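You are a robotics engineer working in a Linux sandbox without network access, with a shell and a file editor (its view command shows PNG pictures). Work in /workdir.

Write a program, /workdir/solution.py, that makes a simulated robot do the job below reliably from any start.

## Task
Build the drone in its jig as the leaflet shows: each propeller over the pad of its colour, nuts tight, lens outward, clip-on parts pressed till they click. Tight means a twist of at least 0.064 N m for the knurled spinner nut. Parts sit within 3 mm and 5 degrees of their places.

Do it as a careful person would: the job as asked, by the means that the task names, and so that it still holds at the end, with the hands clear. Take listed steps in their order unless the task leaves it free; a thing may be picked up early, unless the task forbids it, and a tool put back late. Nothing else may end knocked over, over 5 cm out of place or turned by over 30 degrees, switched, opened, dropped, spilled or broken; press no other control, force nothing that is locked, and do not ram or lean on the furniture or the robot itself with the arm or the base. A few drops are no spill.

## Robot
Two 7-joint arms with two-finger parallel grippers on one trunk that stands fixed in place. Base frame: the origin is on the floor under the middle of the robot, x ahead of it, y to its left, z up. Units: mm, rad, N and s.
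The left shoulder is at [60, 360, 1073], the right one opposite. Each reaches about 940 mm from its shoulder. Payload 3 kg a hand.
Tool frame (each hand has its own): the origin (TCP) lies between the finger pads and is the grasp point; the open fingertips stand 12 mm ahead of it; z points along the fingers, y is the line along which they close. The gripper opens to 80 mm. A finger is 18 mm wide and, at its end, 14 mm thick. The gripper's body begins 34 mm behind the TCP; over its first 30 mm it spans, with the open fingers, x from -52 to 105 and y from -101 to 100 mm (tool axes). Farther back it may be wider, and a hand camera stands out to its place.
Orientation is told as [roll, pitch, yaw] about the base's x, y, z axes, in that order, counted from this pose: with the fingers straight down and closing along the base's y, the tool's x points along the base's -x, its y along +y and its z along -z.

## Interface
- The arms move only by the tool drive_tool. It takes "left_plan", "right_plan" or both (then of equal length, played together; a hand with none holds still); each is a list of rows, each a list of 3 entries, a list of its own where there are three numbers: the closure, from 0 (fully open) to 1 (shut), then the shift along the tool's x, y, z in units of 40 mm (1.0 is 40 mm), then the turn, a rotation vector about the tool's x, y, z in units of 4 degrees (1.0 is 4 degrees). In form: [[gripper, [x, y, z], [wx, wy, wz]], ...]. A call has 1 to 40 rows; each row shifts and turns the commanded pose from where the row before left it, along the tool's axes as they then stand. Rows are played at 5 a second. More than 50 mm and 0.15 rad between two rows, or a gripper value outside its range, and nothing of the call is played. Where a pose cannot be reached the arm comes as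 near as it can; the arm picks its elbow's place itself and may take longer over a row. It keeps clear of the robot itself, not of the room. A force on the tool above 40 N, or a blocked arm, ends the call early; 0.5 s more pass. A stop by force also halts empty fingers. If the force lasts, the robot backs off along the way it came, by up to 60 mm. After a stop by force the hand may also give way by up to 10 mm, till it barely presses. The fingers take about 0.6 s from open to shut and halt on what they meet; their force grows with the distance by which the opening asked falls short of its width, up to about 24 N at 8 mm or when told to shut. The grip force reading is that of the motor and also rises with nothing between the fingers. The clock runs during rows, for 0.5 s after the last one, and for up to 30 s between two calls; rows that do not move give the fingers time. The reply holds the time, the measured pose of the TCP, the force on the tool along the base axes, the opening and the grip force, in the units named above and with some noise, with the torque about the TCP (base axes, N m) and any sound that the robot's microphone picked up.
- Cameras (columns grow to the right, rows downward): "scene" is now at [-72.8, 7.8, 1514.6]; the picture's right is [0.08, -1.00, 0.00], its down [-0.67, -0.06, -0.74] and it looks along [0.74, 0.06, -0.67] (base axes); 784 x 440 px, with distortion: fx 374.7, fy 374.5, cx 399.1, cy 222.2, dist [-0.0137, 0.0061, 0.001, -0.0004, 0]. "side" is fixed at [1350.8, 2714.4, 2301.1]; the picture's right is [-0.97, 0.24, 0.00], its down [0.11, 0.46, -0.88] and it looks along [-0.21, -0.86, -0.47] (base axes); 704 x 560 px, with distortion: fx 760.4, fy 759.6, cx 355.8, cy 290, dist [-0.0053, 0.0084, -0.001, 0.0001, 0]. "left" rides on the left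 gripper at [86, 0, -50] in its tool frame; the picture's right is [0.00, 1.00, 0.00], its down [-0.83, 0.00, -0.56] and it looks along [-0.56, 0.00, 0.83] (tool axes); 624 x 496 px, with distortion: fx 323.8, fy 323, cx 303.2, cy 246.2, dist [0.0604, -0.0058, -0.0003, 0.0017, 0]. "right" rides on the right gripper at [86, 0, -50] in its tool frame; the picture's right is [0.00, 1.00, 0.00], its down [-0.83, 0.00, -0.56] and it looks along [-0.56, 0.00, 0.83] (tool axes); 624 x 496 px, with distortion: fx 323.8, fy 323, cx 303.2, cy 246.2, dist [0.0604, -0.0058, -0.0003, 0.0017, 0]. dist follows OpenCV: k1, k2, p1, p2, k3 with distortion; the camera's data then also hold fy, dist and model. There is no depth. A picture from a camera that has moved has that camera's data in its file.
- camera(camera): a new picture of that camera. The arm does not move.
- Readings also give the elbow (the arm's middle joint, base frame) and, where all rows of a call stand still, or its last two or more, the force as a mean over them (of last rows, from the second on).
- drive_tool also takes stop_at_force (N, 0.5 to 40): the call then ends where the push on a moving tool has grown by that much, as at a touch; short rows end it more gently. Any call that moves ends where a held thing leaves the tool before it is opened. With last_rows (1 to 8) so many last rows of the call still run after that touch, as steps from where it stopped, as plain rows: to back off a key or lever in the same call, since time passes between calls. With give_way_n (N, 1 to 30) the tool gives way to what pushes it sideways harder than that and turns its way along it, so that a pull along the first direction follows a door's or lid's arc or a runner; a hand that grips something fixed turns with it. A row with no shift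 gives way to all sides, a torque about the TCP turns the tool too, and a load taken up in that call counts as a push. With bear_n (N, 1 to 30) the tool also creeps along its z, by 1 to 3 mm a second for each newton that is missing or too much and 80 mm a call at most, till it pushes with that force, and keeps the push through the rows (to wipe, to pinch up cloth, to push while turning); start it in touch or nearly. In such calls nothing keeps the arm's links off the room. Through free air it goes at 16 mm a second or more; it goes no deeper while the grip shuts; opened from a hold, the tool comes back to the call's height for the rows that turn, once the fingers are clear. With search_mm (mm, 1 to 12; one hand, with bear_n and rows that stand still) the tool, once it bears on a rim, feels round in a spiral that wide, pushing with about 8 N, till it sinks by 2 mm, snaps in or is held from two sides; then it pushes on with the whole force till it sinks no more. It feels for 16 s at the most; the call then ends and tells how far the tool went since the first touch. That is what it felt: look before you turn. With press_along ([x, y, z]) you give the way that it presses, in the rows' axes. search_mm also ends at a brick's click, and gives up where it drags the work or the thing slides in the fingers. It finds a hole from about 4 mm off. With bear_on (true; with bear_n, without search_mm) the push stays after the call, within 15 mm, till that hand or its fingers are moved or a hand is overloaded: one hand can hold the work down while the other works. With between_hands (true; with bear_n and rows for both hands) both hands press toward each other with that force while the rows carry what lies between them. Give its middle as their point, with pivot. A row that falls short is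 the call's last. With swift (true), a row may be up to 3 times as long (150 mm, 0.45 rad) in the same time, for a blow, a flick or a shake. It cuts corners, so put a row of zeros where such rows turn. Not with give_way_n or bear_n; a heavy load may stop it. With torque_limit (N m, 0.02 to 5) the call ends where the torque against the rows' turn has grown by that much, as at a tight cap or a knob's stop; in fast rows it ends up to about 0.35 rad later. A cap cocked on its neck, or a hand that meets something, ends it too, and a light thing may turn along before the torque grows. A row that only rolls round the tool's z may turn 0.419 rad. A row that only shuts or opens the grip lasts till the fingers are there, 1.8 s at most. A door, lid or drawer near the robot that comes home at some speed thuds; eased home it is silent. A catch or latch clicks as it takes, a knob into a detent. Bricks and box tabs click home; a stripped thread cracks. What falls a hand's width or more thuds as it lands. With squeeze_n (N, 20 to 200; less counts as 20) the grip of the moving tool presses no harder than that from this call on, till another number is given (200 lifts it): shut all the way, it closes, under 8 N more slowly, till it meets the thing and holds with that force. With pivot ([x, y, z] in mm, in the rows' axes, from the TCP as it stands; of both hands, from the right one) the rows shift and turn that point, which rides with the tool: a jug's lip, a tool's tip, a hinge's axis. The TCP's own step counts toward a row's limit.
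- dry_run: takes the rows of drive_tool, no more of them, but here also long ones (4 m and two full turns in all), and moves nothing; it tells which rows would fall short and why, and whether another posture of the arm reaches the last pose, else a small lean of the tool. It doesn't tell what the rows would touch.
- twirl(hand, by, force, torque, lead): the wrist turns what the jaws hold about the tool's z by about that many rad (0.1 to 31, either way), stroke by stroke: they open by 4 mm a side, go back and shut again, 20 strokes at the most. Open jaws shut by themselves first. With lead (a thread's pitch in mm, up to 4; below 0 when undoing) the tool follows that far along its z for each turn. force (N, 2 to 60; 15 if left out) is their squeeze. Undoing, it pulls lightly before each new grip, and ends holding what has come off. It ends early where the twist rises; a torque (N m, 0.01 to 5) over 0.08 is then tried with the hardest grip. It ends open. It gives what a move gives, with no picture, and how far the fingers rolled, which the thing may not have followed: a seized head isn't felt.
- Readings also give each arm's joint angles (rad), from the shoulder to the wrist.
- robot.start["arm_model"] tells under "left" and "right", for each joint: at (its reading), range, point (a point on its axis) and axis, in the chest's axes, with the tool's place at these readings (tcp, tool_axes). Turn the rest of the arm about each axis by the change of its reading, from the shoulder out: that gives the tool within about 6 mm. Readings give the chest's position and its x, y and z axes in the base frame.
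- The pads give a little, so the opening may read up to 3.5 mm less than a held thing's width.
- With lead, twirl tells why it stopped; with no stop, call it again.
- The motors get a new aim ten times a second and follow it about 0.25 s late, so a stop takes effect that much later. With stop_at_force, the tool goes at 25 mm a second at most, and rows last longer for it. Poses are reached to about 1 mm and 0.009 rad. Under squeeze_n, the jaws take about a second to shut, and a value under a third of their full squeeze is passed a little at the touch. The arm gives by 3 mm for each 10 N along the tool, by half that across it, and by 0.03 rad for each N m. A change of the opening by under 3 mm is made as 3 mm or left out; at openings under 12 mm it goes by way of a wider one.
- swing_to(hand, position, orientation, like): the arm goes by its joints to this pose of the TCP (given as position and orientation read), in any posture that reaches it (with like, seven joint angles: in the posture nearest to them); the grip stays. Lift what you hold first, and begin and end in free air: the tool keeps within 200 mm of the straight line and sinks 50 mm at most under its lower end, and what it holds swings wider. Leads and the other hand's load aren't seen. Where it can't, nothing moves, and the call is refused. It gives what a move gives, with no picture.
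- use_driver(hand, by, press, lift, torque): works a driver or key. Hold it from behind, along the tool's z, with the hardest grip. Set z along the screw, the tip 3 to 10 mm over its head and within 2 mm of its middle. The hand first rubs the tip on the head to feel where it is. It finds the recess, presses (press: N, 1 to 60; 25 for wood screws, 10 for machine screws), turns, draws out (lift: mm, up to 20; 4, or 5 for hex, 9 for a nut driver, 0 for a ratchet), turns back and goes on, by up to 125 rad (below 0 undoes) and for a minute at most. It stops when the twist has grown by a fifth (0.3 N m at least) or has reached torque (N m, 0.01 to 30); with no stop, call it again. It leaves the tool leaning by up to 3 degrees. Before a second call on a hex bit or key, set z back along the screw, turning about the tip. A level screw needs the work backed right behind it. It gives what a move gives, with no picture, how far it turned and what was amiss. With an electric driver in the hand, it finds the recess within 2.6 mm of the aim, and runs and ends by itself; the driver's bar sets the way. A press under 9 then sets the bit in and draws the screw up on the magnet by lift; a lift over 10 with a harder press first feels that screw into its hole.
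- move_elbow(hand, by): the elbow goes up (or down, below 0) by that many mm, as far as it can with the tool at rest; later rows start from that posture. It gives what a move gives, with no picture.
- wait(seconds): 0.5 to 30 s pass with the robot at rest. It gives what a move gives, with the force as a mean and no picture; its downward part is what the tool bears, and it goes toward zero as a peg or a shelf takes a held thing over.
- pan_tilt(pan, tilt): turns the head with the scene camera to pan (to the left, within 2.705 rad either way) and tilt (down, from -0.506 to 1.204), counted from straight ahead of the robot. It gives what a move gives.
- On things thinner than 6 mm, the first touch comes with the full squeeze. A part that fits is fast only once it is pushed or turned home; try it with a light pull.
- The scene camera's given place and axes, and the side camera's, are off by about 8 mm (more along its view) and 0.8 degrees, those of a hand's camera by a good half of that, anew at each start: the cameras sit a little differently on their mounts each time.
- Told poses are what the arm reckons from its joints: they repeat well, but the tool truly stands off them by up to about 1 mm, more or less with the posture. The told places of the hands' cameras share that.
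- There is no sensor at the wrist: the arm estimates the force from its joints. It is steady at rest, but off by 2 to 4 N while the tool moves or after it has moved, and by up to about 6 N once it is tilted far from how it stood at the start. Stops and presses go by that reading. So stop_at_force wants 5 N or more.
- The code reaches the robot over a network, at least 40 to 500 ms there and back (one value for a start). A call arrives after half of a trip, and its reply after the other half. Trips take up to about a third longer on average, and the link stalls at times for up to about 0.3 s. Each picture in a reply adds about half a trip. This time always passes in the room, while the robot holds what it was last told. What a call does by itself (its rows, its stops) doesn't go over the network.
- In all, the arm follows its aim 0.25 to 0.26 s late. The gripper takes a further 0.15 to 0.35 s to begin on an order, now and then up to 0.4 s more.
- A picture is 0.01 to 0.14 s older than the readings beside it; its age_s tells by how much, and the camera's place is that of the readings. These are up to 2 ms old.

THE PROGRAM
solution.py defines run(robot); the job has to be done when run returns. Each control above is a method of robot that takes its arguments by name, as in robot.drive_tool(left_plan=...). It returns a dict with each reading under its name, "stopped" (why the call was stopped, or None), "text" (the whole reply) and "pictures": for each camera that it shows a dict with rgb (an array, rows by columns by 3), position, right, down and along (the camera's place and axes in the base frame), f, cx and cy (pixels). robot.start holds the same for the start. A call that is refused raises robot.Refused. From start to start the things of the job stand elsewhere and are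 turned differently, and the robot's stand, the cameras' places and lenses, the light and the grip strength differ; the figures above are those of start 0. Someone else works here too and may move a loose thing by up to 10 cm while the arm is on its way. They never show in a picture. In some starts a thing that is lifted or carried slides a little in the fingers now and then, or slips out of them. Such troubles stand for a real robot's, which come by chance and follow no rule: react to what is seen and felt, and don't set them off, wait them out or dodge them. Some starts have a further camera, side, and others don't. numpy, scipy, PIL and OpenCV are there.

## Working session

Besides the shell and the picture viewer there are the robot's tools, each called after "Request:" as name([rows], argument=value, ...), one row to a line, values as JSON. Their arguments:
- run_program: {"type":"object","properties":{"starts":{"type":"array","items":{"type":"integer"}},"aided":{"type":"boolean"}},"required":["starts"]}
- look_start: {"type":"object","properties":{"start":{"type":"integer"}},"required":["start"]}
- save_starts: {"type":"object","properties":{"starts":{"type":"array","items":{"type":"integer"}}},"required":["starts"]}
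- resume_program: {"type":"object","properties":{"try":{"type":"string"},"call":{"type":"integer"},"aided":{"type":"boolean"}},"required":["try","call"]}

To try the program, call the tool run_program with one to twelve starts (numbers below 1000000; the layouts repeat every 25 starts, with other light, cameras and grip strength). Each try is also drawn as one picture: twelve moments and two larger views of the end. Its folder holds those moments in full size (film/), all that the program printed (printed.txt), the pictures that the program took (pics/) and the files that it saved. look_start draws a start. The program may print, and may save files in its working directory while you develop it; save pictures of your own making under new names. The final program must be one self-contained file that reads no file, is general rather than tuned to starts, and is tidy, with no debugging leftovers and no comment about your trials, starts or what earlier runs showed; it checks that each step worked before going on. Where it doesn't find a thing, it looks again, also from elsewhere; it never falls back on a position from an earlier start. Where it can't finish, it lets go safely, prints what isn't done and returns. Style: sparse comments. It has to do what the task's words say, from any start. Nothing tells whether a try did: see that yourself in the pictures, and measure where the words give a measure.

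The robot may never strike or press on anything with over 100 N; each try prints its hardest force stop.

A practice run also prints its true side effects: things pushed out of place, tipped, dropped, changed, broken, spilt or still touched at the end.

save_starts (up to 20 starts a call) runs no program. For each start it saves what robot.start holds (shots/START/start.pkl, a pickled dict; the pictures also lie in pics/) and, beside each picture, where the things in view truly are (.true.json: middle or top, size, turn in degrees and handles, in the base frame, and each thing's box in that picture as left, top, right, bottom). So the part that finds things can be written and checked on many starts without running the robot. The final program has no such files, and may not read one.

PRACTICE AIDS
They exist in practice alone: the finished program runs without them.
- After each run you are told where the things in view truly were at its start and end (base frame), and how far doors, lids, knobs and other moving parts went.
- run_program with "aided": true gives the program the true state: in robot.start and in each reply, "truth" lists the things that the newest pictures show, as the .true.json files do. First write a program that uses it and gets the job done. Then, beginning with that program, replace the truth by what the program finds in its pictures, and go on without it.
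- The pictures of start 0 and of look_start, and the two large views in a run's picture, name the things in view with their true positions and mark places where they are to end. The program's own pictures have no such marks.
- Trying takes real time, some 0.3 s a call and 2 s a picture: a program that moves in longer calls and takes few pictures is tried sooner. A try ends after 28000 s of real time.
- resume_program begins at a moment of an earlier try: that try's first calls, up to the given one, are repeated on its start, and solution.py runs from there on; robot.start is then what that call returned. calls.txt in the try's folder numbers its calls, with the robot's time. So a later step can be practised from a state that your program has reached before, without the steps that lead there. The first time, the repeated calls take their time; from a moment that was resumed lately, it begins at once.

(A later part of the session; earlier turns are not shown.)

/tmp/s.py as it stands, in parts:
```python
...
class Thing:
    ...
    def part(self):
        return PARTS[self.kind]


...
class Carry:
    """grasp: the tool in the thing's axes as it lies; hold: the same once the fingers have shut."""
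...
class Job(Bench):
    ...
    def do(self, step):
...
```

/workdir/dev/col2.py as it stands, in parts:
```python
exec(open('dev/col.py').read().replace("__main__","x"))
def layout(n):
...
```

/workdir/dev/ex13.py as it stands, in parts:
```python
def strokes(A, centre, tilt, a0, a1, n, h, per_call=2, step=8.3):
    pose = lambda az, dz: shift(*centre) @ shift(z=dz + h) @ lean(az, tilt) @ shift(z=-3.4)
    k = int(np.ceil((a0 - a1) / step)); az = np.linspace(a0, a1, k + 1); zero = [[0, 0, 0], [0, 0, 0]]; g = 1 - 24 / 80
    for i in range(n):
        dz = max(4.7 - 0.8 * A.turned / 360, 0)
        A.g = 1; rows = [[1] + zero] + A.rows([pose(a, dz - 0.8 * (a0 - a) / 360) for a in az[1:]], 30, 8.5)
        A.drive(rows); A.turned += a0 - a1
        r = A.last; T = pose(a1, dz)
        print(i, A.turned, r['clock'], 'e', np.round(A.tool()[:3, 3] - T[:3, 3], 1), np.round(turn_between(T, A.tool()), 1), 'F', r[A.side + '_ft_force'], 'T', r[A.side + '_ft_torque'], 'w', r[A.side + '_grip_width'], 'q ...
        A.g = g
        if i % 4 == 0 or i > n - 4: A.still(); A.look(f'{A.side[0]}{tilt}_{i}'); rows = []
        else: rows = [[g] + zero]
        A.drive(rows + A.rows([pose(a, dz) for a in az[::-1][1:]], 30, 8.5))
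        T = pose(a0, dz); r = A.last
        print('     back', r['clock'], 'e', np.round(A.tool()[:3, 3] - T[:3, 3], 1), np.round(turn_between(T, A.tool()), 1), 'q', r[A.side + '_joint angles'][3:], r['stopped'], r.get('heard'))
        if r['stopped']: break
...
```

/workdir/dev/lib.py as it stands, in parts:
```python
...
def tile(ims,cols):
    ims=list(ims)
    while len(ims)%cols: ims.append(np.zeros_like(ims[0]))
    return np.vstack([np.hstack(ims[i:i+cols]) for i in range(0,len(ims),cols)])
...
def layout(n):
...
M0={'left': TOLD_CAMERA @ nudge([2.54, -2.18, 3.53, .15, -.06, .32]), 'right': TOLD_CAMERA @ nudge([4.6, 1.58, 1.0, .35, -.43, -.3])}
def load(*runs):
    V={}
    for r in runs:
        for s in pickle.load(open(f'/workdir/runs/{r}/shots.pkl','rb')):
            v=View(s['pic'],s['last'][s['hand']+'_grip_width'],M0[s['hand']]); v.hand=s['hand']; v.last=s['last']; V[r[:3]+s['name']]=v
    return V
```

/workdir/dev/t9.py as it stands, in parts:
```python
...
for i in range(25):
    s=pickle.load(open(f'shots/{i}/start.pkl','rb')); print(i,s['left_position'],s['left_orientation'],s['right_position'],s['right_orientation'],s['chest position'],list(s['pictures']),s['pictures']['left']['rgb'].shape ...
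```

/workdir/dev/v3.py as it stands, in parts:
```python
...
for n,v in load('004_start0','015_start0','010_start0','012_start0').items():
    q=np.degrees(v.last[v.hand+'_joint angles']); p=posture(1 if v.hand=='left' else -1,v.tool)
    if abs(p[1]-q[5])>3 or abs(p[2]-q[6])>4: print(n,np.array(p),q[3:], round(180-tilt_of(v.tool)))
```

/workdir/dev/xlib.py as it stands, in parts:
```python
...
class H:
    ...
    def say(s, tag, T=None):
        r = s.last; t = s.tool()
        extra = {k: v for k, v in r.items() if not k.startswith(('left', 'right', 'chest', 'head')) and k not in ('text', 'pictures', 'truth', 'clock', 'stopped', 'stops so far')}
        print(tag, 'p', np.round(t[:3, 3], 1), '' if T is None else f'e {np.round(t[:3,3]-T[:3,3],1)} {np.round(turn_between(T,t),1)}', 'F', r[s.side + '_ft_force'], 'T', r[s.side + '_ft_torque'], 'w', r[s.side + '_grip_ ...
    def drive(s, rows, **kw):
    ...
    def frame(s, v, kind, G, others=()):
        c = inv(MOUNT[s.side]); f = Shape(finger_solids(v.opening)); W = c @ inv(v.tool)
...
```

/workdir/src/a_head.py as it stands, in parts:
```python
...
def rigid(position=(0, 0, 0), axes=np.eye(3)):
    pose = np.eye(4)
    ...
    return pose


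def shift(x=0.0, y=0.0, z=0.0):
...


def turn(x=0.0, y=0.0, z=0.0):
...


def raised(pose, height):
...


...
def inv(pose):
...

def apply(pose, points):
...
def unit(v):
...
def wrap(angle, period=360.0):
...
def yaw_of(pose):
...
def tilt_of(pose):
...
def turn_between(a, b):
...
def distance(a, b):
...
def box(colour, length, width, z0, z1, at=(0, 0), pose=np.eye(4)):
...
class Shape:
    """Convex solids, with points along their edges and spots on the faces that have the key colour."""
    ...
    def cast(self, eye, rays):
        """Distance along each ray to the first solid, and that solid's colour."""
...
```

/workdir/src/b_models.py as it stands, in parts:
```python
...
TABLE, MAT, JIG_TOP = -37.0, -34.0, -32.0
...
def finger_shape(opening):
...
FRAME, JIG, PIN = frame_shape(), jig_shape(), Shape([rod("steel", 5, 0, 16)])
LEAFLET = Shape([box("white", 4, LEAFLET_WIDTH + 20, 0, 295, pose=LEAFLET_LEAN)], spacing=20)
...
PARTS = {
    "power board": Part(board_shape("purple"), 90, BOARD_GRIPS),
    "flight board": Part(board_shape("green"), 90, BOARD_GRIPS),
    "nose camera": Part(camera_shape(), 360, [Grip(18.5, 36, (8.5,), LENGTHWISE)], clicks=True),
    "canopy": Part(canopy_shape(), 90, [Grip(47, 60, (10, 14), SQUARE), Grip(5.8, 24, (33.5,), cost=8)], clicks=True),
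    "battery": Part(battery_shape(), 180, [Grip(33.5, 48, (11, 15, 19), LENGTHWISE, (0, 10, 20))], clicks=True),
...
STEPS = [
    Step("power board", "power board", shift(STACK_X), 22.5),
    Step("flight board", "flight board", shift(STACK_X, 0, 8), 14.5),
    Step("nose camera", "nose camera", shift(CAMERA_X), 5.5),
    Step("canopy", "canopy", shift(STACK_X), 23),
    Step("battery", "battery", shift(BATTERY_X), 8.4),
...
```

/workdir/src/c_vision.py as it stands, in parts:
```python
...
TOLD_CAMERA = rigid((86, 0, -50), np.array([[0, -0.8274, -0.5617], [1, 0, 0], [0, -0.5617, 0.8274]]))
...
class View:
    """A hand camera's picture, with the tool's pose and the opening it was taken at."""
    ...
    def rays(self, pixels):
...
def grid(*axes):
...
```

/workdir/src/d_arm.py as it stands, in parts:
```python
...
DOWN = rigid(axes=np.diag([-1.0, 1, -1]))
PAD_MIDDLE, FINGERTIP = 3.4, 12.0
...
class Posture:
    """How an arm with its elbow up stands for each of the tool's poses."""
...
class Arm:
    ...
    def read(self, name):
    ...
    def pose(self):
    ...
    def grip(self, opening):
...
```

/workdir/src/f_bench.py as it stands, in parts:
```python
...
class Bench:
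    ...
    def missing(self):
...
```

```bash
cd /workdir && head -8 runs/016_start1/calls.txt | cut -c1-200; ls runs/016_start1/pics | head; cat runs/016_start1/pics/$(ls runs/016_start1/pics | grep json | head -1); du -sh runs/016_start1; df -h /workdir | tail -1
cat > dev/debug.py <<'EOF'


# ================================================================ development only
import pickle, time, base64, zlib, traceback, os
np.set_printoptions(precision=2, suppress=True, linewidth=200)
LOG = dict(looks=[], states=[]); COUNT = [0]; JOB = [None]; CLOCK = [0]
RESUME = None
STOP_AFTER = None
def say(*a): print(f'[{COUNT[0]:4d} {CLOCK[0]:6.0f}]', *a, flush=True)
def six(a, b): return np.r_[(inv(a) @ b)[:3, 3], turn_between(a, b)]
def wsix(a, b): return np.r_[(b - a)[:3, 3], a[:3, :3] @ turn_between(a, b)]
def state(job):
    def carry(c): return c and dict(kind=c.thing.kind, pose=c.thing.pose, grip=c.thing.part.grips.index(c.grip), grasp=c.grasp, hold=c.hold, target=c.target)
    return dict(frame=job.frame, leaflet=job.leaflet, loose=[(t.kind, t.pose, t.score) for t in job.loose], pins=list(job.pins),
                built={s.name: p for s, p in job.built.items()}, clicked=[s.name for s in job.clicked],
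                arms=[dict(mount=a.mount, closure=a.closure, aim=a.aim, load=carry(a.load)) for a in job.arms])
def restore(job, s):
    named = {st.name: st for st in STEPS}
    job.frame, job.leaflet, job.pins = s['frame'], s['leaflet'], list(s['pins'])
    job.loose = [Thing(*t) for t in s['loose']]; job.built = {named[k]: p for k, p in s['built'].items()}; job.clicked = {named[k] for k in s['clicked']}
    for a, d in zip(job.arms, s['arms']):
        a.mount, a.closure, a.aim = d['mount'], d['closure'], d['aim']
        c = d['load']
        if c: t = Thing(c['kind'], c['pose']); a.load = Carry(0, a, t, t.part.grips[c['grip']], c['grasp'], c['hold'], c['target'])
class Proxy:
    def __init__(s, robot): s.r = robot; s.start = robot.start; s.Refused = robot.Refused
    def __getattr__(s, name):
        def call(**k):
            COUNT[0] += 1
            r = getattr(s.r, name)(**k); CLOCK[0] = r.get('clock', CLOCK[0])
            if r.get('stopped') or r.get('heard'): say('    !', name, r.get('stopped'), r.get('heard'))
            if name == 'camera':
                p = r['pictures'][k['camera']]; LOG['last'] = {a: b for a, b in p.items() if a != 'rgb'}
            elif name != 'dry_run': LOG['call'] = COUNT[0]
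            return r
        return call
def wrap_method(cls, name, after=None, before=None):
    f = getattr(cls, name)
    def g(self, *a, **k):
        pre = before(self, *a, **k) if before else None
        r = f(self, *a, **k)
        if after: after(self, pre, r, *a, **k)
        return r
    setattr(cls, name, g)
LAST = {}
_refine, _locate = refine, locate
def refine(*a, **k):
    r = _refine(*a, **k); LAST['refine'] = r; return r
def locate(*a, **k):
    r = _locate(*a, **k); LAST['locate'] = r; return r
def posture(arm, T):
    p = Posture(arm.sign, T[None]); return f"az{np.degrees(np.arctan2(T[1, 0], T[0, 0])):.0f} t{180 - tilt_of(T):.0f} W{p.stretch[0]:.0f} b{p.bend[0]:.0f} r{p.roll[0]:.0f}"
def on_look(arm, pre, v):
    LOG['looks'].append(dict(call=COUNT[0], side=arm.side, tool=v.tool, width=arm.width, pic=LOG['last'], state=state(JOB[0]), why=traceback.extract_stack()[-3].name))
wrap_method(Arm, 'look', on_look)
wrap_method(Job, 'follow', lambda j, pre, r, v, t: (distance(v.tool, pre) < 75 or t not in j.loose or distance(pre, t.pose) > 3) and say('  follow', t.kind, pre[:3, 3], wsix(pre, LAST['locate'][0]), round(LAST['locate'][1], 2), '' if t in j.loose else 'GONE'), lambda j, v, t: t.pose)
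wrap_method(Job, 'follow_frame', lambda j, pre, r, *a: say('  frame', j.frame[:3, 3], round(yaw_of(j.frame), 2), round(LAST['refine'][1], 2)))
wrap_method(Job, 'follow_load', lambda j, pre, r, *a: say('  load', LAST['refine'][0], round(LAST['refine'][1], 2)))
wrap_method(Job, 'sight_load', lambda j, pre, r, a: say('  sight', wsix(inv(j.frame) @ a.load.target, r), 'F', a.read('ft_force'), 'w', a.width))
wrap_method(Job, 'gauge', lambda j, pre, r, v, s: say('  gauge', s.name, wsix(s.seat, j.built[s]), round(LAST['locate'][1], 2)))
wrap_method(Job, 'lower', lambda j, pre, r, a, g: say('  lower', r, 'off', (a.pose - g)[:3, 3], 'F', a.read('ft_force')))
wrap_method(Job, 'take', lambda j, pre, r, c: say('  took w', c.arm.width, 'grip', c.arm.read('grasp_force')), lambda j, c: say(' take', c.thing.kind, c.arm.side, f'cost {c.cost:.1f} w{c.grip.width}', c.thing.pose[:3, 3], posture(c.arm, c.thing.pose @ c.grasp), '->', posture(c.arm, c.target @ c.hold)))
wrap_method(Job, 'enlist', lambda j, pre, r, *a: say('  enlist', [(t.kind, round(t.score, 2)) for t in j.loose[pre:]], 'missing', dict(j.missing())), lambda j, *a: len(j.loose))
wrap_method(Job, 'touch', lambda j, pre, a, *b: say('  touch', a.side, posture(a, a.pose), 'lag', round(a.lag, 1), a.read('ft_force')))
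wrap_method(Job, 'recover', None, lambda j: say(' RECOVER', [(a.side, a.pose[:3, 3], a.width, a.read('joint angles')) for a in j.arms]))
wrap_method(Job, 'get_bearings', lambda j, pre, r: say(' bearings', j.frame[:3, 3], [six(TOLD_CAMERA, a.mount) for a in j.arms], j.leaflet[:3, 3]))
PRESS = []
wrap_method(Arm, 'push', lambda a, pre, r, *b, **k: PRESS.append(f"{a.pose[2, 3]:.1f}/{a.read('ft_force')[2]:.0f}"))
wrap_method(Job, 'press', lambda j, pre, r, a, s, c: say('  press', s in j.clicked, ' '.join(PRESS)), lambda j, *a: PRESS.clear())
_strokes = plan_strokes
def plan_strokes(*a):
    r = _strokes(*a); say('  strokes', r[0].side, r[1], wrap(r[2][0]), r[2][0] - r[2][-1], len(r[2]) - 1); return r
def on_do(j, step):
    if STOP_AFTER and STEPS.index(step) >= STOP_AFTER: raise SystemExit
    say('==', step.name, f'real {time.time() - LOG["t0"]:.0f} cpu {time.process_time():.0f}')
    LOG['states'].append(dict(call=LOG.get('call'), step=step.name, state=state(j)))
    pickle.dump(LOG, open('log.pkl', 'wb'))
wrap_method(Job, 'do', None, on_do)
wrap_method(Job, '__init__', lambda j, *a: JOB.__setitem__(0, j))
_run = run
def run(robot):
    LOG['t0'] = time.time()
    if RESUME:
        s = pickle.loads(zlib.decompress(base64.b64decode(RESUME)))
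        Job.get_bearings = lambda j: restore(j, s['state'])
        first = [st.name for st in STEPS].index(s['step']); COUNT[0] = s['call']; do = Job.do
        Job.do = lambda j, st: do(j, st) if STEPS.index(st) >= first else None
    try: _run(Proxy(robot))
    except SystemExit: pass
    finally:
        say('end', f'real {time.time() - LOG["t0"]:.0f} cpu {time.process_time():.0f}'); pickle.dump(LOG, open('log.pkl', 'wb'))
EOF
cat > dev/mock.py <<'EOF'
"""Kinematic stand-in for logic tests: python3 dev/mock.py LAYOUT"""
import sys, os
exec(open('/workdir/dev/lib.py').read())
exec(compile(open('/workdir/dev/debug.py').read(),'debug','exec'))
RGB=dict(orange=(235,130,35),teal=(40,150,165),yellow=(230,205,40),red=(150,25,25),blue=(30,60,150),purple=(90,55,140),green=(30,110,55),white=(235,235,235),black=(35,35,38),steel=(125,122,120),brass=(190,160,80),grey=(90,90,95),hole=(8,8,8),grommet=(200,200,130),pad=(50,50,50),mat=(175,175,180))
INTR=dict(f=323.8,fy=323,cx=303.2,cy=246.2,dist=[0.0604,-0.0058,-0.0003,0.0017,0])
class Refused(Exception): pass
class Mock:
    Refused=Refused
    def __init__(s,n):
        s.F=shift(769.8,62.3,782); s.L=pickle.load(open('/workdir/dev/lay.pkl','rb'))[n][1]; s.things=[dict(kind=k,pose=P,seat=None,click=False) for k,P in layout(n)]
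        st=pickle.load(open(f'/workdir/shots/{n}/start.pkl','rb'))
        s.aim={h:shift(*st[h+'_position'])@DOWN for h in M0}; s.pose=dict(s.aim); s.w={h:80. for h in M0}; s.held={h:None for h in M0}; s.t=0; s.f={h:0 for h in M0}; s.hook=None
        v=View(dict(INTR,rgb=np.zeros((496,624,3)) ),np.eye(4),80,np.eye(4)); s.rays=v.rays(grid(np.arange(496.),np.arange(624.))[:,::-1].copy())
        s.mats=[(Shape([box('mat',330,230,TABLE,MAT,(-20,y))]),s.F) for y in (260,-260)]
        s.start=s.reply()
    def reply(s,**k):
        r=dict(stopped=None,text='',clock=s.t,pictures={}); r.update(k)
        for h in M0:
            r[h+'_position']=s.pose[h][:3,3]+np.random.randn(3)*.1; r[h+'_orientation']=Rotation.from_matrix((s.pose[h]@inv(DOWN))[:3,:3]).as_euler('xyz')
            r[h+'_grip_width']=s.w[h]; r[h+'_ft_force']=[0,0,s.f[h]]; r[h+'_grasp_force']=0; r[h+'_joint angles']=[0]*7
        return r
    def floor(s,t,P):
        for st in STEPS:
            if st.kind==t['kind'] and np.linalg.norm((s.F@st.seat-P)[:2,3])<2: 
                return (s.F@st.seat)[2,3]+(t.get('rise',4.3) if st.kind=='nut' else 1.3*(PARTS[st.kind].clicks and not t['click'])),st
        return (748.3 if abs(P[1,3]-62)>145 else 745.3),None
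    def drive_tool(s,left_plan=None,right_plan=None,**k):
        h='left' if left_plan else 'right'; rows=left_plan or right_plan; assert len(rows)<=40; heard=None; s.t+=.7
        for g,d,w in rows:
            assert np.linalg.norm(d)*40<=50 and np.radians(4*np.linalg.norm(w))<=(.419 if abs(w[0])+abs(w[1])<1e-6 else .15),(d,w)
            s.t+=.2; s.aim[h]=s.aim[h]@rigid(np.array(d)*40,turn(*np.array(w)*4)[:3,:3]); P=s.aim[h].copy(); want=80*(1-g); t=s.held[h]; s.f[h]=0
            p=Posture(1 if h=='left' else -1,P[None])
            if p.spare[0]<-8: print('MOCK posture',h,P[:3,3],p.stretch,p.bend,p.roll)
            if t and want>s.w[h]:
                s.held[h]=None; z,st=s.floor(t,t['pose']); t['seat']=st; t['pose']=shift(*(s.F@st.seat if st else t['pose'])[:2,3],z)@turn(z=yaw_of(t['pose'])); t=None; s.aim[h]=P=s.pose[h]
            if t:
                Q=P@t['rel']; z,st=s.floor(t,Q)
                if st and st.kind=='nut' and t['seat']:
                    t['rise']=max(t.get('rise',4.3)+wrap(yaw_of(Q)-yaw_of(t['pose']))*.8/360,0)
                if Q[2,3]<z:
                    s.f[h]=1.5*(z-Q[2,3]); P=raised(P,z-Q[2,3])
                    if st and PARTS[st.kind].clicks and not t['click'] and s.f[h]>18: t['click']=True; heard='snap'
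                t['pose']=P@t['rel']
            elif want<s.w[h]:
                s.t+=.5; s.w[h]=want
                for t in s.things:
                    c=apply(inv(t['pose'])@P,PAD_MIDDLE*Z); part=PARTS[t['kind']]
                    if want==0 and np.hypot(*c[:2])<(26 if t['kind']=='battery' else 5) and 0<c[2]<part.height+9:
                        s.w[h]=part.grips[-1 if t['kind']=='canopy' and c[2]>38 else 0].width-.5; s.held[h]=t; t['rel']=inv(P)@t['pose']
            else: s.t+=.4*(want>s.w[h]); s.w[h]=want
            s.pose[h]=P
            if s.hook and s.hook(s,h): return s.reply(stopped='the held thing left')
        return s.reply(**({'heard':heard} if heard else {}))
    def camera(s,camera):
        C=s.pose[camera]@M0[camera]; eye=C[:3,3]; rays=s.rays@C[:3,:3].T
        depth=np.where(rays[:,2]<-.01,(745-eye[2])/np.minimum(rays[:,2],-.01),1e4); col=np.tile([95.,150,125],(len(rays),1))
        for sh,P in s.mats+[(FRAME,s.F),(JIG,s.F),(LEAFLET,s.L),(finger_shape(s.w[camera]),s.pose[camera])]+[(PARTS[t['kind']].shape,t['pose']) for t in s.things]:
            to=apply(P,sh.middle)-eye; near=np.flatnonzero(to@to-(rays@to)**2<sh.radius**2)
            if not len(near): continue
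            d,c=sh.cast(apply(inv(P),eye),rays[near]@P[:3,:3]); hit=d<depth[near]; depth[near[hit]]=d[hit]
            for name in np.unique(c[hit]): col[near[hit&(c==name)]]=RGB[name]
        pts=(rays*depth[:,None]).reshape(496,624,3); n=unit(np.cross(*np.gradient(pts,axis=(0,1))))
        im=col.reshape(496,624,3)*(.72+.28*abs(n@unit(np.array([.3,.4,1]))))[...,None]
        im=np.clip(cv2.GaussianBlur(im,(0,0),.7)+np.random.randn(496,624,3)*1.5,0,255).astype(np.uint8); cv2.imwrite('/workdir/v/mock.png',im[:,:,::-1])
        return dict(pictures={camera:dict(INTR,rgb=im)})
if __name__=='__main__':
    os.chdir('/tmp'); m=Mock(int(sys.argv[1]))
    if len(sys.argv)>2: exec(open(sys.argv[2]).read())
    run(m)
    for t in m.things: print(t['kind'],t['seat'] and t['seat'].name,t['click'],t.get('rise'))
EOF
export OMP_NUM_THREADS=1; timeout 560 python3 dev/mock.py 0 2>&1 | cut -c1-230
```

```text
1 0.2 s camera
2 0.8 s camera
3 7.7 s drive_tool
4 14.5 s drive_tool
5 14.7 s camera
6 19.8 s drive_tool
7 20.1 s camera
8 23.6 s drive_tool
000_left.json
000_left.png
000_right.json
000_right.png
000_scene.json
000_scene.png
000_side.json
000_side.png
001_left.json
001_left.png
{"position": [450.3, 203.7, 1068.1], "right": [0.004, 1.0, 0.003], "down": [0.826, -0.005, 0.5636], "along": [0.5636, 0.0001, -0.8261], "f": 323.8, "cx": 303.2, "cy": 246.2, "fy": 323.0, "dist": [0.0604, -0.0058, -0.0003, 0.0017, 0], "model": "radial", "age_s": 0.046}25M	runs/016_start1
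/dev/vda        252G  2.1G   80G   3% /
[  20     39]  bearings [769.75  62.34 781.95] [array([ 2.58, -2.14,  3.53,  0.16, -0.07,  0.34]), array([ 4.72,  1.55,  0.99,  0.33, -0.48, -0.27])] [984.45 183.35 745.21]
[  20     39] == power board real 5 cpu 5
[  22     42]   enlist [('nut', np.float64(0.65)), ('nut', np.float64(0.64)), ('nut', np.float64(0.63)), ('nut', np.float64(0.6)), ('orange propeller', np.float64(0.53)), ('teal propeller', np.float64(0.52)), ('teal propeller', np
[  24     45]   enlist [('orange propeller', np.float64(0.54))] missing {'power board': 1, 'flight board': 1, 'nose camera': 1, 'canopy': 1, 'battery': 1, 'motor': 4, 'antenna': 1, 'puck': 1}
[  27     53]   enlist [('motor', np.float64(0.76)), ('motor', np.float64(0.74)), ('motor', np.float64(0.72)), ('motor', np.float64(0.68)), ('puck', np.float64(0.62)), ('nose camera', np.float64(0.61)), ('flight board', np.float64
[  29     56]   enlist [('battery', np.float64(0.89)), ('antenna', np.float64(0.75)), ('canopy', np.float64(0.64))] missing {}
[  29     56]  take power board right cost 14.9 w38 [ 810.99 -123.23  748.1 ] az95 t15 W699 b55 r90 -> az-0 t15 W687 b42 r-140
[  32     66]   follow power board [ 810.99 -123.23  748.1 ] [-0.18  0.09  0.12 -0.   -0.    1.96] 0.68 
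[  36     71]   took w 37.5 grip 0.0
[  39     80]   load [-0.04 -0.25 -0.05  0.01 -0.02  0.05] 0.89
[  39     80]   frame [769.64  62.33 782.13] -0.04 0.81
[  39     80]   sight [-0.23 -0.09 34.54  0.01 -0.02  0.05] F [0. 0. 0.] w 37.5
[  44     86]   lower True off [ 0.18  0.1  -0.15] F [0. 0. 0.]
[  45     86]   load [ 0.03  0.   -0.01 -0.01  0.04  0.01] 0.89
[  45     86]   frame [770.    62.34 781.94] -0.03 0.86
[  45     86]   sight [ 0.09  0.1   0.32 -0.01  0.04 -0.01] F [0. 0. 0.] w 37.5
[  48     88]   frame [770.08  62.29 782.16] -0.04 0.85
[  48     88]   gauge power board [-0.08  0.02 -0.14  0.    0.    0.02] 0.71
[  48     88] == flight board real 14 cpu 15
[  48     88]  take flight board right cost 9.8 w38 [ 819.77 -197.04  747.9 ] az7 t15 W651 b29 r-172 -> az-0 t15 W686 b43 r-140
[  51     93]   follow flight board [ 819.77 -197.04  747.9 ] [0.38 0.13 0.11 0.   0.   0.39] 0.68 
[  55     98]   took w 37.5 grip 0.0
[  57    101]   load [-0.1  -0.16  0.16  0.01  0.08  0.01] 0.9
[  57    101]   frame [769.87  62.48 782.1 ] -0.04 0.78
[  57    101]   sight [-0.13  0.04 26.78  0.01  0.08  0.01] F [0. 0. 0.] w 37.5
[  61    106]   lower True off [-0.12 -0.08 -0.02] F [0. 0. 0.]
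[  62    106]   load [ 0.01 -0.01 -0.01 -0.    0.03 -0.03] 0.88
[  62    106]   frame [769.8   62.3  782.04] -0.04 0.82
[  62    106]   sight [-0.33  0.1   0.21 -0.    0.03 -0.04] F [0. 0. 0.] w 37.5
[  65    108]   frame [769.82  62.38 781.88] -0.03 0.84
[  65    108]   gauge flight board [-0.   -0.   -0.17  0.    0.   -0.02] 0.67
[  65    108] == nose camera real 16 cpu 16
[  65    108]  take nose camera right cost 7.0 w18.5 [ 693.2  -272.49  747.9 ] az9 t0 W560 b33 r-181 -> az-0 t0 W685 b56 r-147
[  68    114]   follow nose camera [ 693.2  -272.49  747.9 ] [ 0.04 -0.05  0.24  0.    0.   -2.37] 0.82 
[  72    119]   took w 18.0 grip 0.0
[  74    123]   load [ 0.5  -0.03  0.14 -0.02  0.41  0.26] 1.0
[  74    123]   frame [769.71  62.31 782.07] -0.06 0.86
[  74    123]   sight [ 0.29  0.12 17.69 -0.02  0.41  0.26] F [0. 0. 0.] w 18.0
[  77    126]   lower True off [-0.04  0.06  0.11] F [0.   0.   0.28]
[  78    126]   load [-0.06  0.01 -0.   -0.01  0.15  0.08] 1.0
[  78    126]   frame [769.73  62.25 781.89] -0.05 0.86
[  78    126]   sight [-0.26  0.02  1.3  -0.    0.15  0.06] F [0.   0.   0.28] w 18.0
[  84    132]     ! drive_tool None snap
[  85    133]   press True 803.7/3 803.9/6 803.8/9 803.8/12 803.6/15 803.7/18 803.7/0
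[  88    136]   frame [769.83  62.43 782.02] -0.05 0.88
[  88    136]   gauge nose camera [ 0.03 -0.01  0.02  0.    0.    0.03] 0.73
[  88    136] == canopy real 17 cpu 18
[  88    136]  take canopy right cost 23.9 w5.8 [ 895.82 -115.53  747.51] az27 t32 W702 b24 r-202 -> az20 t32 W641 b13 r-149
[  91    141]   follow canopy [ 895.82 -115.53  747.51] [ 0.23 -0.65  0.06  0.   -0.    0.14] 0.61 
[  95    146]   took w 5.3 grip 0.0
[  97    149]   load [ 0.19 -0.04  1.15  0.   -0.03  0.29] 0.81
[  97    149]   frame [769.63  62.47 781.9 ] -0.02 0.96
[  97    149]   sight [ 0.    0.28 36.03  0.01 -0.03  0.29] F [0. 0. 0.] w 5.3
[ 102    155]   lower True off [ 0.08 -0.03  1.06] F [0.   0.   1.18]
[ 103    155]   load [ 0.13 -0.04  0.12  0.    0.4  -0.08] 0.77
[ 103    155]   frame [769.87  62.24 782.27] -0.02 0.87
[ 103    155]   sight [-0.28 -0.1   2.06 -0.14  0.38 -0.06] F [0.   0.   1.18] w 5.3
[ 109    160]     ! drive_tool None snap
[ 110    162]   press True 831.0/4 830.7/7 831.1/10 831.0/13 830.9/16 830.8/19 830.7/0
[ 113    164]   frame [769.64  62.42 781.96] -0.03 0.9
[ 113    164]   gauge canopy [-0.02 -0.08 -0.17  0.    0.   -0.3 ] 0.67
[ 113    164] == battery real 19 cpu 19
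[ 113    164]  take antenna right cost 9.2 w15.8 [ 887.45 -257.7   748.08] az0 t21 W684 b32 r-170 -> az-20 t21 W583 b32 r-91
[ 120    174]   took w 15.3 grip 0.0
[ 122    179]   load [0.1  0.06 0.16 0.01 0.06 0.03] 0.98
[ 124    181]   lower True off [0.02 0.12 1.29] F [0.   0.   2.09]
[ 128    185]  take battery right cost 13.8 w33.5 [ 905.1  -192.32  748.48] az7 t27 W684 b22 r-171 -> az-0 t27 W698 b36 r-132
[ 131    190]   follow battery [ 905.1  -192.32  748.48] [-0.11  0.04 -0.11 -0.    0.01  0.03] 0.71 
[ 135    195]   took w 33.0 grip 0.0
[ 137    199]   load [-0.17  0.22 -0.22  0.08  0.55 -0.22] 0.85
[ 137    199]   frame [769.73  62.22 782.06] -0.03 0.84
[ 137    199]   sight [-0.52  0.04 19.95  0.08  0.55 -0.22] F [0. 0. 0.] w 33.0
[ 140    202]   lower True off [0.07 0.07 0.09] F [0. 0. 0.]
[ 141    202]   load [ 0.01  0.04 -0.03  0.06  0.14 -0.19] 0.87
[ 141    202]   frame [769.81  62.37 782.09] -0.03 0.84
[ 141    202]   sight [ 0.1  -0.11  1.11  0.06  0.14 -0.18] F [0. 0. 0.] w 33.0
[ 148    208]     ! drive_tool None snap
[ 149    210]   press True 817.0/3 816.9/6 816.8/9 816.9/12 816.9/15 816.9/18 816.9/21 816.9/0
[ 152    213]   frame [769.82  62.32 781.91] -0.04 0.83
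[ 152    213]   gauge battery [ 0.06 -0.06  0.09  0.    0.    0.2 ] 0.53
[ 152    213] == far left motor real 21 cpu 21
[ 152    213]  take motor left cost 9.0 w27.3 [ 671.7  -138.79  747.97] az-50 t15 W663 b32 r-195 -> az-10 t15 W687 b40 r-174
[ 156    225]   follow motor [ 671.7  -138.79  747.97] [ 0.25 -0.17  0.24 -0.   -0.    0.71] 0.78 
[ 160    230]   took w 26.8 grip 0.0
[ 162    234]   load [ 0.28  0.04  0.21  0.02 -0.    0.16] 0.96
[ 162    234]   frame [770.07  62.38 781.99] -0.04 0.73
[ 162    234]   sight [ 0.52  0.07 48.18  0.02 -0.01  0.16] F [0. 0. 0.] w 26.8
[ 168    241]   lower True off [-0.12 -0.04 -0.14] F [0. 0. 0.]
[ 169    241]   load [-0.01 -0.01 -0.02 -0.02  0.11  0.16] 0.95
[ 169    241]   frame [769.73  62.22 781.84] -0.01 0.74
[ 169    241]   sight [0.08 0.01 0.22 0.   0.11 0.16] F [0. 0. 0.] w 26.8
[ 172    244]   frame [769.8   62.41 781.86] -0.02 0.79
[ 172    244]   gauge far left motor [ 0.01 -0.02  0.04  0.    0.   -9.82] 0.7
[ 172    244] == far right motor real 23 cpu 23
[ 172    244]  take motor right cost 12.1 w27.3 [ 736.87 -132.17  748.51] az-29 t32 W597 b27 r-79 -> az10 t32 W690 b21 r-153
[ 176    255]   follow motor [ 736.87 -132.17  748.51] [ 0.25  0.05  0.02 -0.   -0.    0.4 ] 0.68 
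[ 180    260]   took w 26.8 grip 0.0
[ 182    263]   load [-0.1  -0.03 -0.05 -0.04 -0.12  0.04] 0.95
[ 182    263]   frame [769.79  62.39 782.11] -0.05 0.75
[ 182    263]   sight [-0.14 -0.13 48.07 -0.02 -0.12  0.04] F [0. 0. 0.] w 26.8
[ 188    269]   lower True off [ 0.22 -0.01 -0.11] F [0. 0. 0.]
[ 189    269]   load [-0.02  0.04  0.04 -0.02 -0.16 -0.01] 0.91
[ 189    269]   frame [770.1   62.31 782.1 ] -0.03 0.75
[ 189    269]   sight [ 0.19 -0.05  0.49  0.01 -0.16 -0.05] F [0. 0. 0.] w 26.8
[ 192    272]   frame [769.96  62.25 782.14] -0.01 0.8
[ 192    272]   gauge far right motor [0.01 0.   0.01 0.   0.   9.83] 0.64
[ 192    272] == near right motor real 24 cpu 24
[ 192    272]  take motor right cost 7.2 w27.3 [ 745.04 -196.    748.39] az1 t0 W624 b42 r-167 -> az20 t0 W621 b45 r-172
[ 195    276]   follow motor [ 745.04 -196.    748.39] [ 0.13 -0.1   0.08 -0.    0.    0.65] 0.77 
[ 199    281]   took w 26.8 grip 0.0
[ 201    284]   load [ 0.04 -0.04 -0.09  0.02  0.16  0.12] 0.96
[ 201    284]   frame [769.93  62.42 782.13] -0.01 0.76
[ 201    284]   sight [ 0.09  0.13 48.06 -0.04  0.15  0.12] F [0. 0. 0.] w 26.8
[ 207    291]   lower True off [0.04 0.1  0.  ] F [0. 0. 0.]
[ 208    291]   load [-0.05  0.   -0.02 -0.01 -0.02  0.11] 0.94
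the frame does not show where it was.
[ 208    291]  RECOVER [('left', array([ 430.16,  480.05, 1020.08]), 42.0, array([0., 0., 0., 0., 0., 0., 0.])), ('right', array([685.3 , -32.06, 803.72]), 26.8, array([0., 0., 0., 0., 0., 0., 0.]))]
[ 211    298]   load [ 0.02 -0.    0.03  0.01 -0.24  0.07] 0.95
[ 213    301]   lower True off [ 0.08 -0.13  1.32] F [0.   0.   1.84]
[ 217    304]   follow motor [594.92   2.43 745.13] [ 0.24 -0.25  0.33 -0.    0.    0.71] 0.78 
[ 217    304] == near right motor real 25 cpu 26
[ 217    304]  take motor right cost 7.2 w27.3 [ 680.25 -204.05  748.43] az1 t0 W560 b33 r-167 -> az20 t0 W621 b45 r-172
[ 220    310]   follow motor [ 680.25 -204.05  748.43] [ 0.06 -0.01  0.   -0.    0.    0.66] 0.78 
[ 224    316]   took w 26.8 grip 0.0
[ 226    319]   load [ 0.   -0.04 -0.05  0.    0.08  0.14] 0.95
[ 226    319]   frame [770.02  62.29 782.12] -0.0 0.77
[ 226    319]   sight [ 0.07 -0.04 48.15 -0.02  0.07  0.14] F [0. 0. 0.] w 26.8
[ 232    325]   lower True off [-0.14  0.12  0.05] F [0. 0. 0.]
[ 233    325]   load [-0.02 -0.02  0.01  0.02 -0.03  0.14] 0.93
the frame does not show where it was.
[ 233    325]  RECOVER [('left', array([ 430.16,  480.05, 1020.08]), 42.0, array([0., 0., 0., 0., 0., 0., 0.])), ('right', array([685.25, -32.15, 803.71]), 26.8, array([0., 0., 0., 0., 0., 0., 0.]))]
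[ 236    330]   load [0.04 0.01 0.01 0.   0.01 0.14] 0.95
[ 239    334]   lower True off [ 0.07 -0.05  1.38] F [0.   0.   2.05]
[ 243    337]   follow motor [550.02 172.3  745.12] [-0.25 -0.1   0.27 -0.    0.    0.73] 0.77 
[ 243    337] == near right motor real 27 cpu 27
[ 243    337]  take motor right cost 7.3 w27.3 [549.77 172.2  745.39] az51 t0 W643 b45 r-183 -> az20 t0 W621 b45 r-172
[ 246    340]   follow motor [549.77 172.2  745.39] [ 0.26  0.16 -0.04 -0.    0.    0.7 ] 0.78 
[ 250    345]   took w 26.8 grip 0.0
[ 252    349]   load [-0.11 -0.1   0.04 -0.01  0.21 -0.16] 0.96
[ 252    349]   frame [769.75  62.28 782.08] -0.0 0.77
[ 252    349]   sight [-0.27 -0.18 48.12 -0.08  0.2  -0.16] F [0. 0. 0.] w 26.8
[ 258    355]   lower True off [ 0.16  0.2  -0.05] F [0. 0. 0.]
[ 259    355]   load [-0.03  0.   -0.02 -0.04  0.05 -0.17] 0.97
the frame does not show where it was.
[ 259    355]  RECOVER [('left', array([ 430.16,  480.05, 1020.08]), 42.0, array([0., 0., 0., 0., 0., 0., 0.])), ('right', array([685.37, -31.99, 803.48]), 26.8, array([0., 0., 0., 0., 0., 0., 0.]))]
[ 262    365]   load [ 0.02 -0.01  0.01  0.02 -0.04 -0.17] 0.96
[ 265    368]   lower True off [ 0.14 -0.14  1.49] F [0.   0.   2.12]
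[ 269    372]   follow motor [594.75 122.28 745.08] [ 0.16 -0.17  0.24 -0.   -0.   -0.48] 0.79 
[ 269    372] == near right motor real 29 cpu 29
[ 269    372]  take motor left cost 9.4 w27.3 [594.91 122.11 745.32] az150 t0 W507 b26 r-7 -> az-10 t0 W653 b50 r-158
[ 273    384]   follow motor [594.91 122.11 745.32] [-0.13 -0.13  0.05 -0.    0.   -0.42] 0.8 
[ 277    389]   took w 26.8 grip 0.0
[ 279    395]   load [-0.    0.08 -0.04 -0.03  0.18  0.14] 0.92
[ 279    395]   frame [769.7   62.36 782.05] -0.01 0.77
[ 279    395]   sight [-0.19  0.2  48.05  0.    0.18  0.14] F [0. 0. 0.] w 26.8
[ 285    402]   lower True off [0.03 0.04 0.1 ] F [0. 0. 0.]
[ 286    402]   load [ 0.08  0.01  0.08 -0.01 -0.07  0.13] 0.91
[ 286    402]   frame [769.78  62.37 782.05] 0.03 0.81
[ 286    402]   sight [ 0.07  0.11  0.45 -0.02 -0.07  0.13] F [0. 0. 0.] w 26.8
[ 289    405]   frame [769.86  62.33 782.25] 0.01 0.82
[ 289    405]   gauge near right motor [ 0.01 -0.01  0.02  0.    0.   -9.67] 0.72
[ 289    405] == near left motor real 30 cpu 31
[ 289    405]  take motor left cost 9.6 w27.3 [595.09   2.55 745.36] az21 t8 W551 b27 r-112 -> az-10 t8 W547 b26 r-170
[ 292    408]   follow motor [595.09   2.55 745.36] [ 0.29 -0.09  0.08 -0.    0.    0.75] 0.77 
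[ 296    413]   took w 26.8 grip 0.0
[ 298    416]   load [ 0.01  0.01  0.08 -0.02 -0.    0.14] 0.95
[ 298    416]   frame [769.87  62.1  781.94] -0.01 0.76
[ 298    416]   sight [ 0.07 -0.19 47.9  -0.02  0.    0.14] F [0. 0. 0.] w 26.8
[ 304    423]   lower True off [ 0.12 -0.03  0.16] F [0. 0. 0.]
[ 305    423]   load [-0.   -0.    0.01 -0.02 -0.01  0.12] 0.93
[ 305    423]   frame [769.89  62.16 782.15] -0.04 0.73
[ 305    423]   sight [ 0.16 -0.24  0.16 -0.02 -0.    0.09] F [0. 0. 0.] w 26.8
[ 308    426]   frame [769.63  62.24 782.01] -0.02 0.8
[ 308    426]   gauge near left motor [ 0.01 -0.01  0.03  0.    0.   -9.63] 0.74
[ 308    426] == far left propeller real 32 cpu 32
[ 308    426]  take teal propeller left cost 15.7 w14 [765.23 376.01 756.21] az82 t15 W622 b42 r-80 -> az-30 t15 W687 b41 r-200
[ 311    431]   follow teal propeller [765.23 376.01 756.21] [-0.19  0.22  0.39 -0.    0.   -0.07] 0.52 
[ 315    436]   took w 13.5 grip 0.0
[ 317    441]   load [-0.34 -0.05 -0.44 -0.03  0.36  0.02] 0.71
[ 317    441]   frame [769.77  62.4  782.19] -0.04 0.7
[ 317    441]   sight [-0.49  0.21 28.95  0.16  0.33  0.02] F [0. 0. 0.] w 13.5
[ 321    446]   lower True off [-0.06  0.09 -0.03] F [0. 0. 0.]
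[ 322    446]   load [-0.02  0.01 -0.06 -0.01 -0.04 -0.02] 0.74
[ 322    446]   frame [769.8   62.47 782.04] -0.04 0.72
[ 322    446]   sight [ 0.12  0.23  0.38 -0.03 -0.03 -0.04] F [0. 0. 0.] w 13.5
[ 325    448]   frame [769.91  62.25 782.13] -0.04 0.71
[ 325    448]   gauge far left propeller [  -0.04   -0.03   -0.09    0.      0.   -120.  ] 0.46
[ 325    448] == far right propeller real 34 cpu 34
[ 325    448]  take orange propeller left cost 20.6 w14 [625.74 395.37 755.83] az82 t37 W507 b43 r-42 -> az-30 t37 W704 b19 r-189
[ 328    454]   follow orange propeller [625.74 395.37 755.83] [ 0.28 -0.37  0.18  0.    0.    0.01] 0.55 
[ 332    459]   took w 13.5 grip 0.0
[ 334    464]   load [-0.14  0.06  0.04  0.03 -0.26  0.02] 0.81
the frame does not show where it was.
[ 334    464]  RECOVER [('left', array([852.47, -31.62, 847.23]), 13.5, array([0., 0., 0., 0., 0., 0., 0.])), ('right', array([ 429.9 , -480.05, 1020.13]), 42.0, array([0., 0., 0., 0., 0., 0., 0.]))]
[ 337    469]   load [-0.01  0.01 -0.01  0.01 -0.03 -0.02] 0.83
[ 339    472]   lower True off [0.35 0.17 0.77] F [0.   0.   1.26]
[ 343    475]   follow orange propeller [594.86   2.39 745.13] [ 0.24  0.13 -0.02 -0.   -0.    0.01] 0.57 
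[ 343    475] == far right propeller real 35 cpu 36
[ 343    475]  take orange propeller right cost 20.3 w14 [595.1    2.52 745.11] az10 t32 W516 b14 r-103 -> az40 t32 W690 b24 r-216
[ 347    487]   follow orange propeller [595.1    2.52 745.11] [ 0.34 -0.   -0.05  0.   -0.   -0.03] 0.6 
[ 351    492]   took w 13.5 grip 0.0
[ 353    495]   load [0.01 0.04 0.17 0.05 0.18 0.04] 0.82
[ 353    495]   frame [769.74  62.39 781.98] -0.05 0.76
[ 353    495]   sight [-0.22  0.14 29.16 -0.08  0.17  0.04] F [0. 0. 0.] w 13.5
[ 357    500]   lower True off [0.01 0.05 0.13] F [0. 0. 0.]
[ 358    500]   load [ 0.07  0.    0.01  0.02  0.17 -0.  ] 0.83
[ 358    500]   frame [769.85  62.44 782.11] -0.05 0.74
[ 358    500]   sight [-0.13  0.21  0.28 -0.09  0.14 -0.01] F [0. 0. 0.] w 13.5
[ 361    502]   frame [769.85  62.37 782.29] -0.04 0.76
[ 361    502]   gauge far right propeller [ -0.01   0.    -0.37   0.     0.   -50.01] 0.58
[ 361    502] == near right propeller real 37 cpu 38
[ 361    502]  take teal propeller left cost 9.2 w14 [696.07 386.04 756.36] az82 t0 W557 b33 r-100 -> az90 t0 W652 b51 r-58
[ 365    512]   follow teal propeller [696.07 386.04 756.36] [-0.1   0.2   0.27  0.    0.    0.  ] 0.54 
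[ 369    517]   took w 13.5 grip 0.0
[ 371    522]   load [-0.02  0.08 -0.19 -0.02 -0.01  0.  ] 0.72
[ 371    522]   frame [766.82  59.42 782.54] 0.03 0.48
[ 371    522]   sight [-0.24 -0.2  28.97  0.01 -0.02  0.  ] F [0. 0. 0.] w 13.5
[ 373    524]   load [-0.   -0.    0.01 -0.01 -0.03  0.  ] 0.72
[ 373    524]   frame [765.98  58.5  782.66] -0.04 0.32
[ 373    524]   sight [ 0.04  0.07 29.13  0.03 -0.01  0.  ] F [0. 0. 0.] w 13.5
[ 377    528]   lower True off [ 0.15  0.06 -0.09] F [0. 0. 0.]
[ 378    528]   load [-0.02  0.01 -0.03 -0.03  0.1  -0.03] 0.71
the frame does not show where it was.
[ 378    528]  RECOVER [('left', array([681.54, -35.96, 816.06]), 13.5, array([0., 0., 0., 0., 0., 0., 0.])), ('right', array([ 430.17, -479.99, 1020.04]), 32.0, array([0., 0., 0., 0., 0., 0., 0.]))]
[ 381    535]   load [-0.09 -0.01 -0.03 -0.01 -0.09  0.02] 0.75
[ 383    537]   lower True off [0.09 0.01 0.46] F [0.   0.   0.94]
[ 387    540]   follow teal propeller [590.94  -1.39 745.66] [ 0.13  0.23 -0.29 -0.    0.    0.02] 0.49 
[ 387    540] == near right propeller real 40 cpu 40
[ 387    540]  take teal propeller right cost 11.8 w14 [591.07  -1.16 745.37] az-150 t0 W563 b33 r4 -> az-90 t0 W615 b45 r-62
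[ 391    552]   follow teal propeller [591.07  -1.16 745.37] [ 0.   -0.02 -0.16 -0.    0.   -0.03] 0.47 
[ 395    557]   took w 13.5 grip 0.0
[ 397    561]   load [ 0.04 -0.01  0.09 -0.02  0.02 -0.02] 0.68
[ 397    561]   frame [769.55  62.06 782.22] -0.04 0.74
[ 397    561]   sight [-0.28  0.18 29.15  0.02  0.02 -0.02] F [0. 0. 0.] w 13.5
[ 399    563]   load [ 0.02 -0.01  0.02 -0.02 -0.02  0.  ] 0.72
[ 399    563]   frame [769.83  62.26 781.99] -0.04 0.75
[ 399    563]   sight [-0.02 -0.02 29.08 -0.02  0.02  0.  ] F [0. 0. 0.] w 13.5
[ 403    567]   lower True off [ 0.09 -0.01 -0.07] F [0. 0. 0.]
[ 404    567]   load [-0.02  0.   -0.09  0.01  0.1   0.  ] 0.73
[ 404    567]   frame [769.88  62.18 782.06] -0.04 0.68
[ 404    567]   sight [ 0.39  0.23 -0.09  0.1  -0.01  0.  ] F [0. 0. 0.] w 13.5
[ 407    570]   frame [769.67  62.11 782.1 ] -0.06 0.78
[ 407    570]   gauge near right propeller [   0.01    0.01   -0.13    0.      0.   -180.  ] 0.47
[ 407    570] == near left propeller real 42 cpu 43
[ 407    570]  take orange propeller left cost 9.6 w14 [833.99 367.   756.31] az82 t0 W693 b56 r-99 -> az90 t0 W572 b39 r-72
[ 411    580]   follow orange propeller [833.99 367.   756.31] [ 0.03  0.06  0.18 -0.    0.    0.03] 0.57 
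[ 415    585]   took w 13.5 grip 0.0
[ 417    589]   load [-0.13 -0.09 -0.3   0.01  0.05  0.03] 0.76
[ 417    589]   frame [769.74  62.32 782.02] -0.04 0.78
[ 417    589]   sight [ 0.02 -0.19 28.92 -0.05  0.01  0.03] F [0. 0. 0.] w 13.5
[ 421    593]   lower True off [0.04 0.22 0.04] F [0. 0. 0.]
[ 422    593]   load [-0.02 -0.02 -0.06  0.    0.04 -0.01] 0.77
[ 422    593]   frame [769.83  62.58 782.08] -0.03 0.67
[ 422    593]   sight [ 0.09  0.38  0.21 -0.04  0.    0.02] F [0. 0. 0.] w 13.5
[ 425    596]   frame [769.75  62.38 782.06] -0.03 0.78
[ 425    596]   gauge near left propeller [ 0.01 -0.02 -0.01  0.    0.   -0.03] 0.58
[ 425    596] == far left nut real 44 cpu 45
[ 425    596]  take nut left cost 10.2 w15.7 [750.81 274.67 748.11] az80 t15 W619 b43 r-74 -> az-10 t15 W684 b41 r-174
[ 428    600]   follow nut [750.81 274.67 748.11] [ 0.17  0.37  0.17  0.   -0.   -0.06] 0.64 
[ 432    605]   took w 15.2 grip 0.0
[ 434    610]   load [ 0.11 -0.07  0.27  0.02 -0.09  0.02] 0.77
[ 434    610]   frame [769.81  62.43 782.17] -0.03 0.73
[ 434    610]   sight [ 0.04 -0.05 20.08 -0.   -0.09  0.02] F [0. 0. 0.] w 15.2
[ 437    613]   lower True off [ 0.06 -0.01  1.02] F [0.   0.   1.77]
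[ 438    613]   load [ 0.15 -0.04  0.18  0.02 -0.14  0.01] 0.72
[ 438    613]   frame [769.89  62.31 781.92] -0.01 0.74
[ 438    613]   sight [ 0.29 -0.02  4.51 -0.01 -0.15  0.01] F [0.   0.   1.77] w 15.2
[ 441    616]   frame [769.68  62.41 782.08] -0.03 0.73
[ 441    616]   gauge far left nut [ -0.    -0.03   4.43   0.     0.   -10.  ] 0.43
[ 441    616]   strokes left 18 44.0 84.0 10
[ 444    620]   frame [769.94  62.43 781.81] -0.01 0.8
[ 444    620]   gauge far left nut [-0.01  0.01  4.48  0.    0.   -9.97] 0.59
the frame does not show where it was.
[ 446    621]  RECOVER [('left', array([853.85, 156.23, 831.64]), 28.0, array([0., 0., 0., 0., 0., 0., 0.])), ('right', array([ 430.01, -479.94, 1019.92]), 32.0, array([0., 0., 0., 0., 0., 0., 0.]))]
[ 447    623] == far left nut real 46 cpu 47
[ 447    623]   strokes left 18 44.0 84.0 10
[ 450    626]   frame [769.91  62.46 781.96] -0.02 0.81
[ 450    626]   gauge far left nut [-0.01  0.02  4.49  0.    0.   -9.9 ] 0.61
the frame does not show where it was.
[ 452    628]  RECOVER [('left', array([853.82, 156.41, 831.51]), 28.0, array([0., 0., 0., 0., 0., 0., 0.])), ('right', array([ 430.01, -479.94, 1019.92]), 32.0, array([0., 0., 0., 0., 0., 0., 0.]))]
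[ 453    629] == far left nut real 47 cpu 48
[ 453    629]   strokes left 18 44.0 84.0 10
[ 456    632]   frame [769.77  62.29 782.15] -0.0 0.81
[ 456    632]   gauge far left nut [-0.01  0.02  4.41  0.    0.   -9.92] 0.57
the frame does not show where it was.
[ 458    634]  RECOVER [('left', array([853.6 , 156.36, 831.69]), 28.0, array([0., 0., 0., 0., 0., 0., 0.])), ('right', array([ 430.01, -479.94, 1019.92]), 32.0, array([0., 0., 0., 0., 0., 0., 0.]))]
[ 459    635] == far left nut real 48 cpu 48
[ 459    635]   strokes left 18 44.0 84.0 10
[ 462    638]   frame [769.76  62.38 782.2 ] -0.0 0.81
[ 462    638]   gauge far left nut [-0.    0.01  4.48  0.    0.   -9.86] 0.61
the frame does not show where it was.
[ 464    640]  RECOVER [('left', array([853.58, 156.25, 831.89]), 28.0, array([0., 0., 0., 0., 0., 0., 0.])), ('right', array([ 430.01, -479.94, 1019.92]), 32.0, array([0., 0., 0., 0., 0., 0., 0.]))]
[ 465    642] == far left nut real 48 cpu 49
[ 465    642]   strokes left 18 44.0 84.0 10
[ 468    644]   frame [769.85  62.44 782.02] -0.02 0.79
[ 468    644]   gauge far left nut [-0.01  0.02  4.45  0.    0.   -9.79] 0.59
the frame does not show where it was.
[ 470    646]  RECOVER [('left', array([853.76, 156.32, 831.48]), 28.0, array([0., 0., 0., 0., 0., 0., 0.])), ('right', array([ 430.01, -479.94, 1019.92]), 32.0, array([0., 0., 0., 0., 0., 0., 0.]))]
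[ 471    648] == far left nut real 49 cpu 50
[ 471    648]   strokes left 18 44.0 84.0 10
[ 474    651]   frame [769.82  62.41 782.07] -0.02 0.8
[ 474    651]   gauge far left nut [-0.01  0.02  4.49  0.    0.   -9.76] 0.58
the frame does not show where it was.
Not done: far left nut, far right nut, near right nut, near left nut, antenna, puck
[ 476    652]  RECOVER [('left', array([853.66, 156.2 , 831.83]), 28.0, array([0., 0., 0., 0., 0., 0., 0.])), ('right', array([ 430.01, -479.94, 1019.92]), 32.0, array([0., 0., 0., 0., 0., 0., 0.]))]
[ 478    659] end real 50 cpu 50
motor far left motor False None
orange propeller far right propeller False None
motor near right motor False None
teal propeller near right propeller False None
motor far right motor False None
teal propeller far left propeller False None
motor near left motor False None
orange propeller near left propeller False None
power board power board False None
flight board flight board False None
nut None False None
nut None False None
nut far left nut False None
nut None False None
nose camera nose camera True None
canopy canopy True None
battery battery True None
antenna None False None
puck None False None
```

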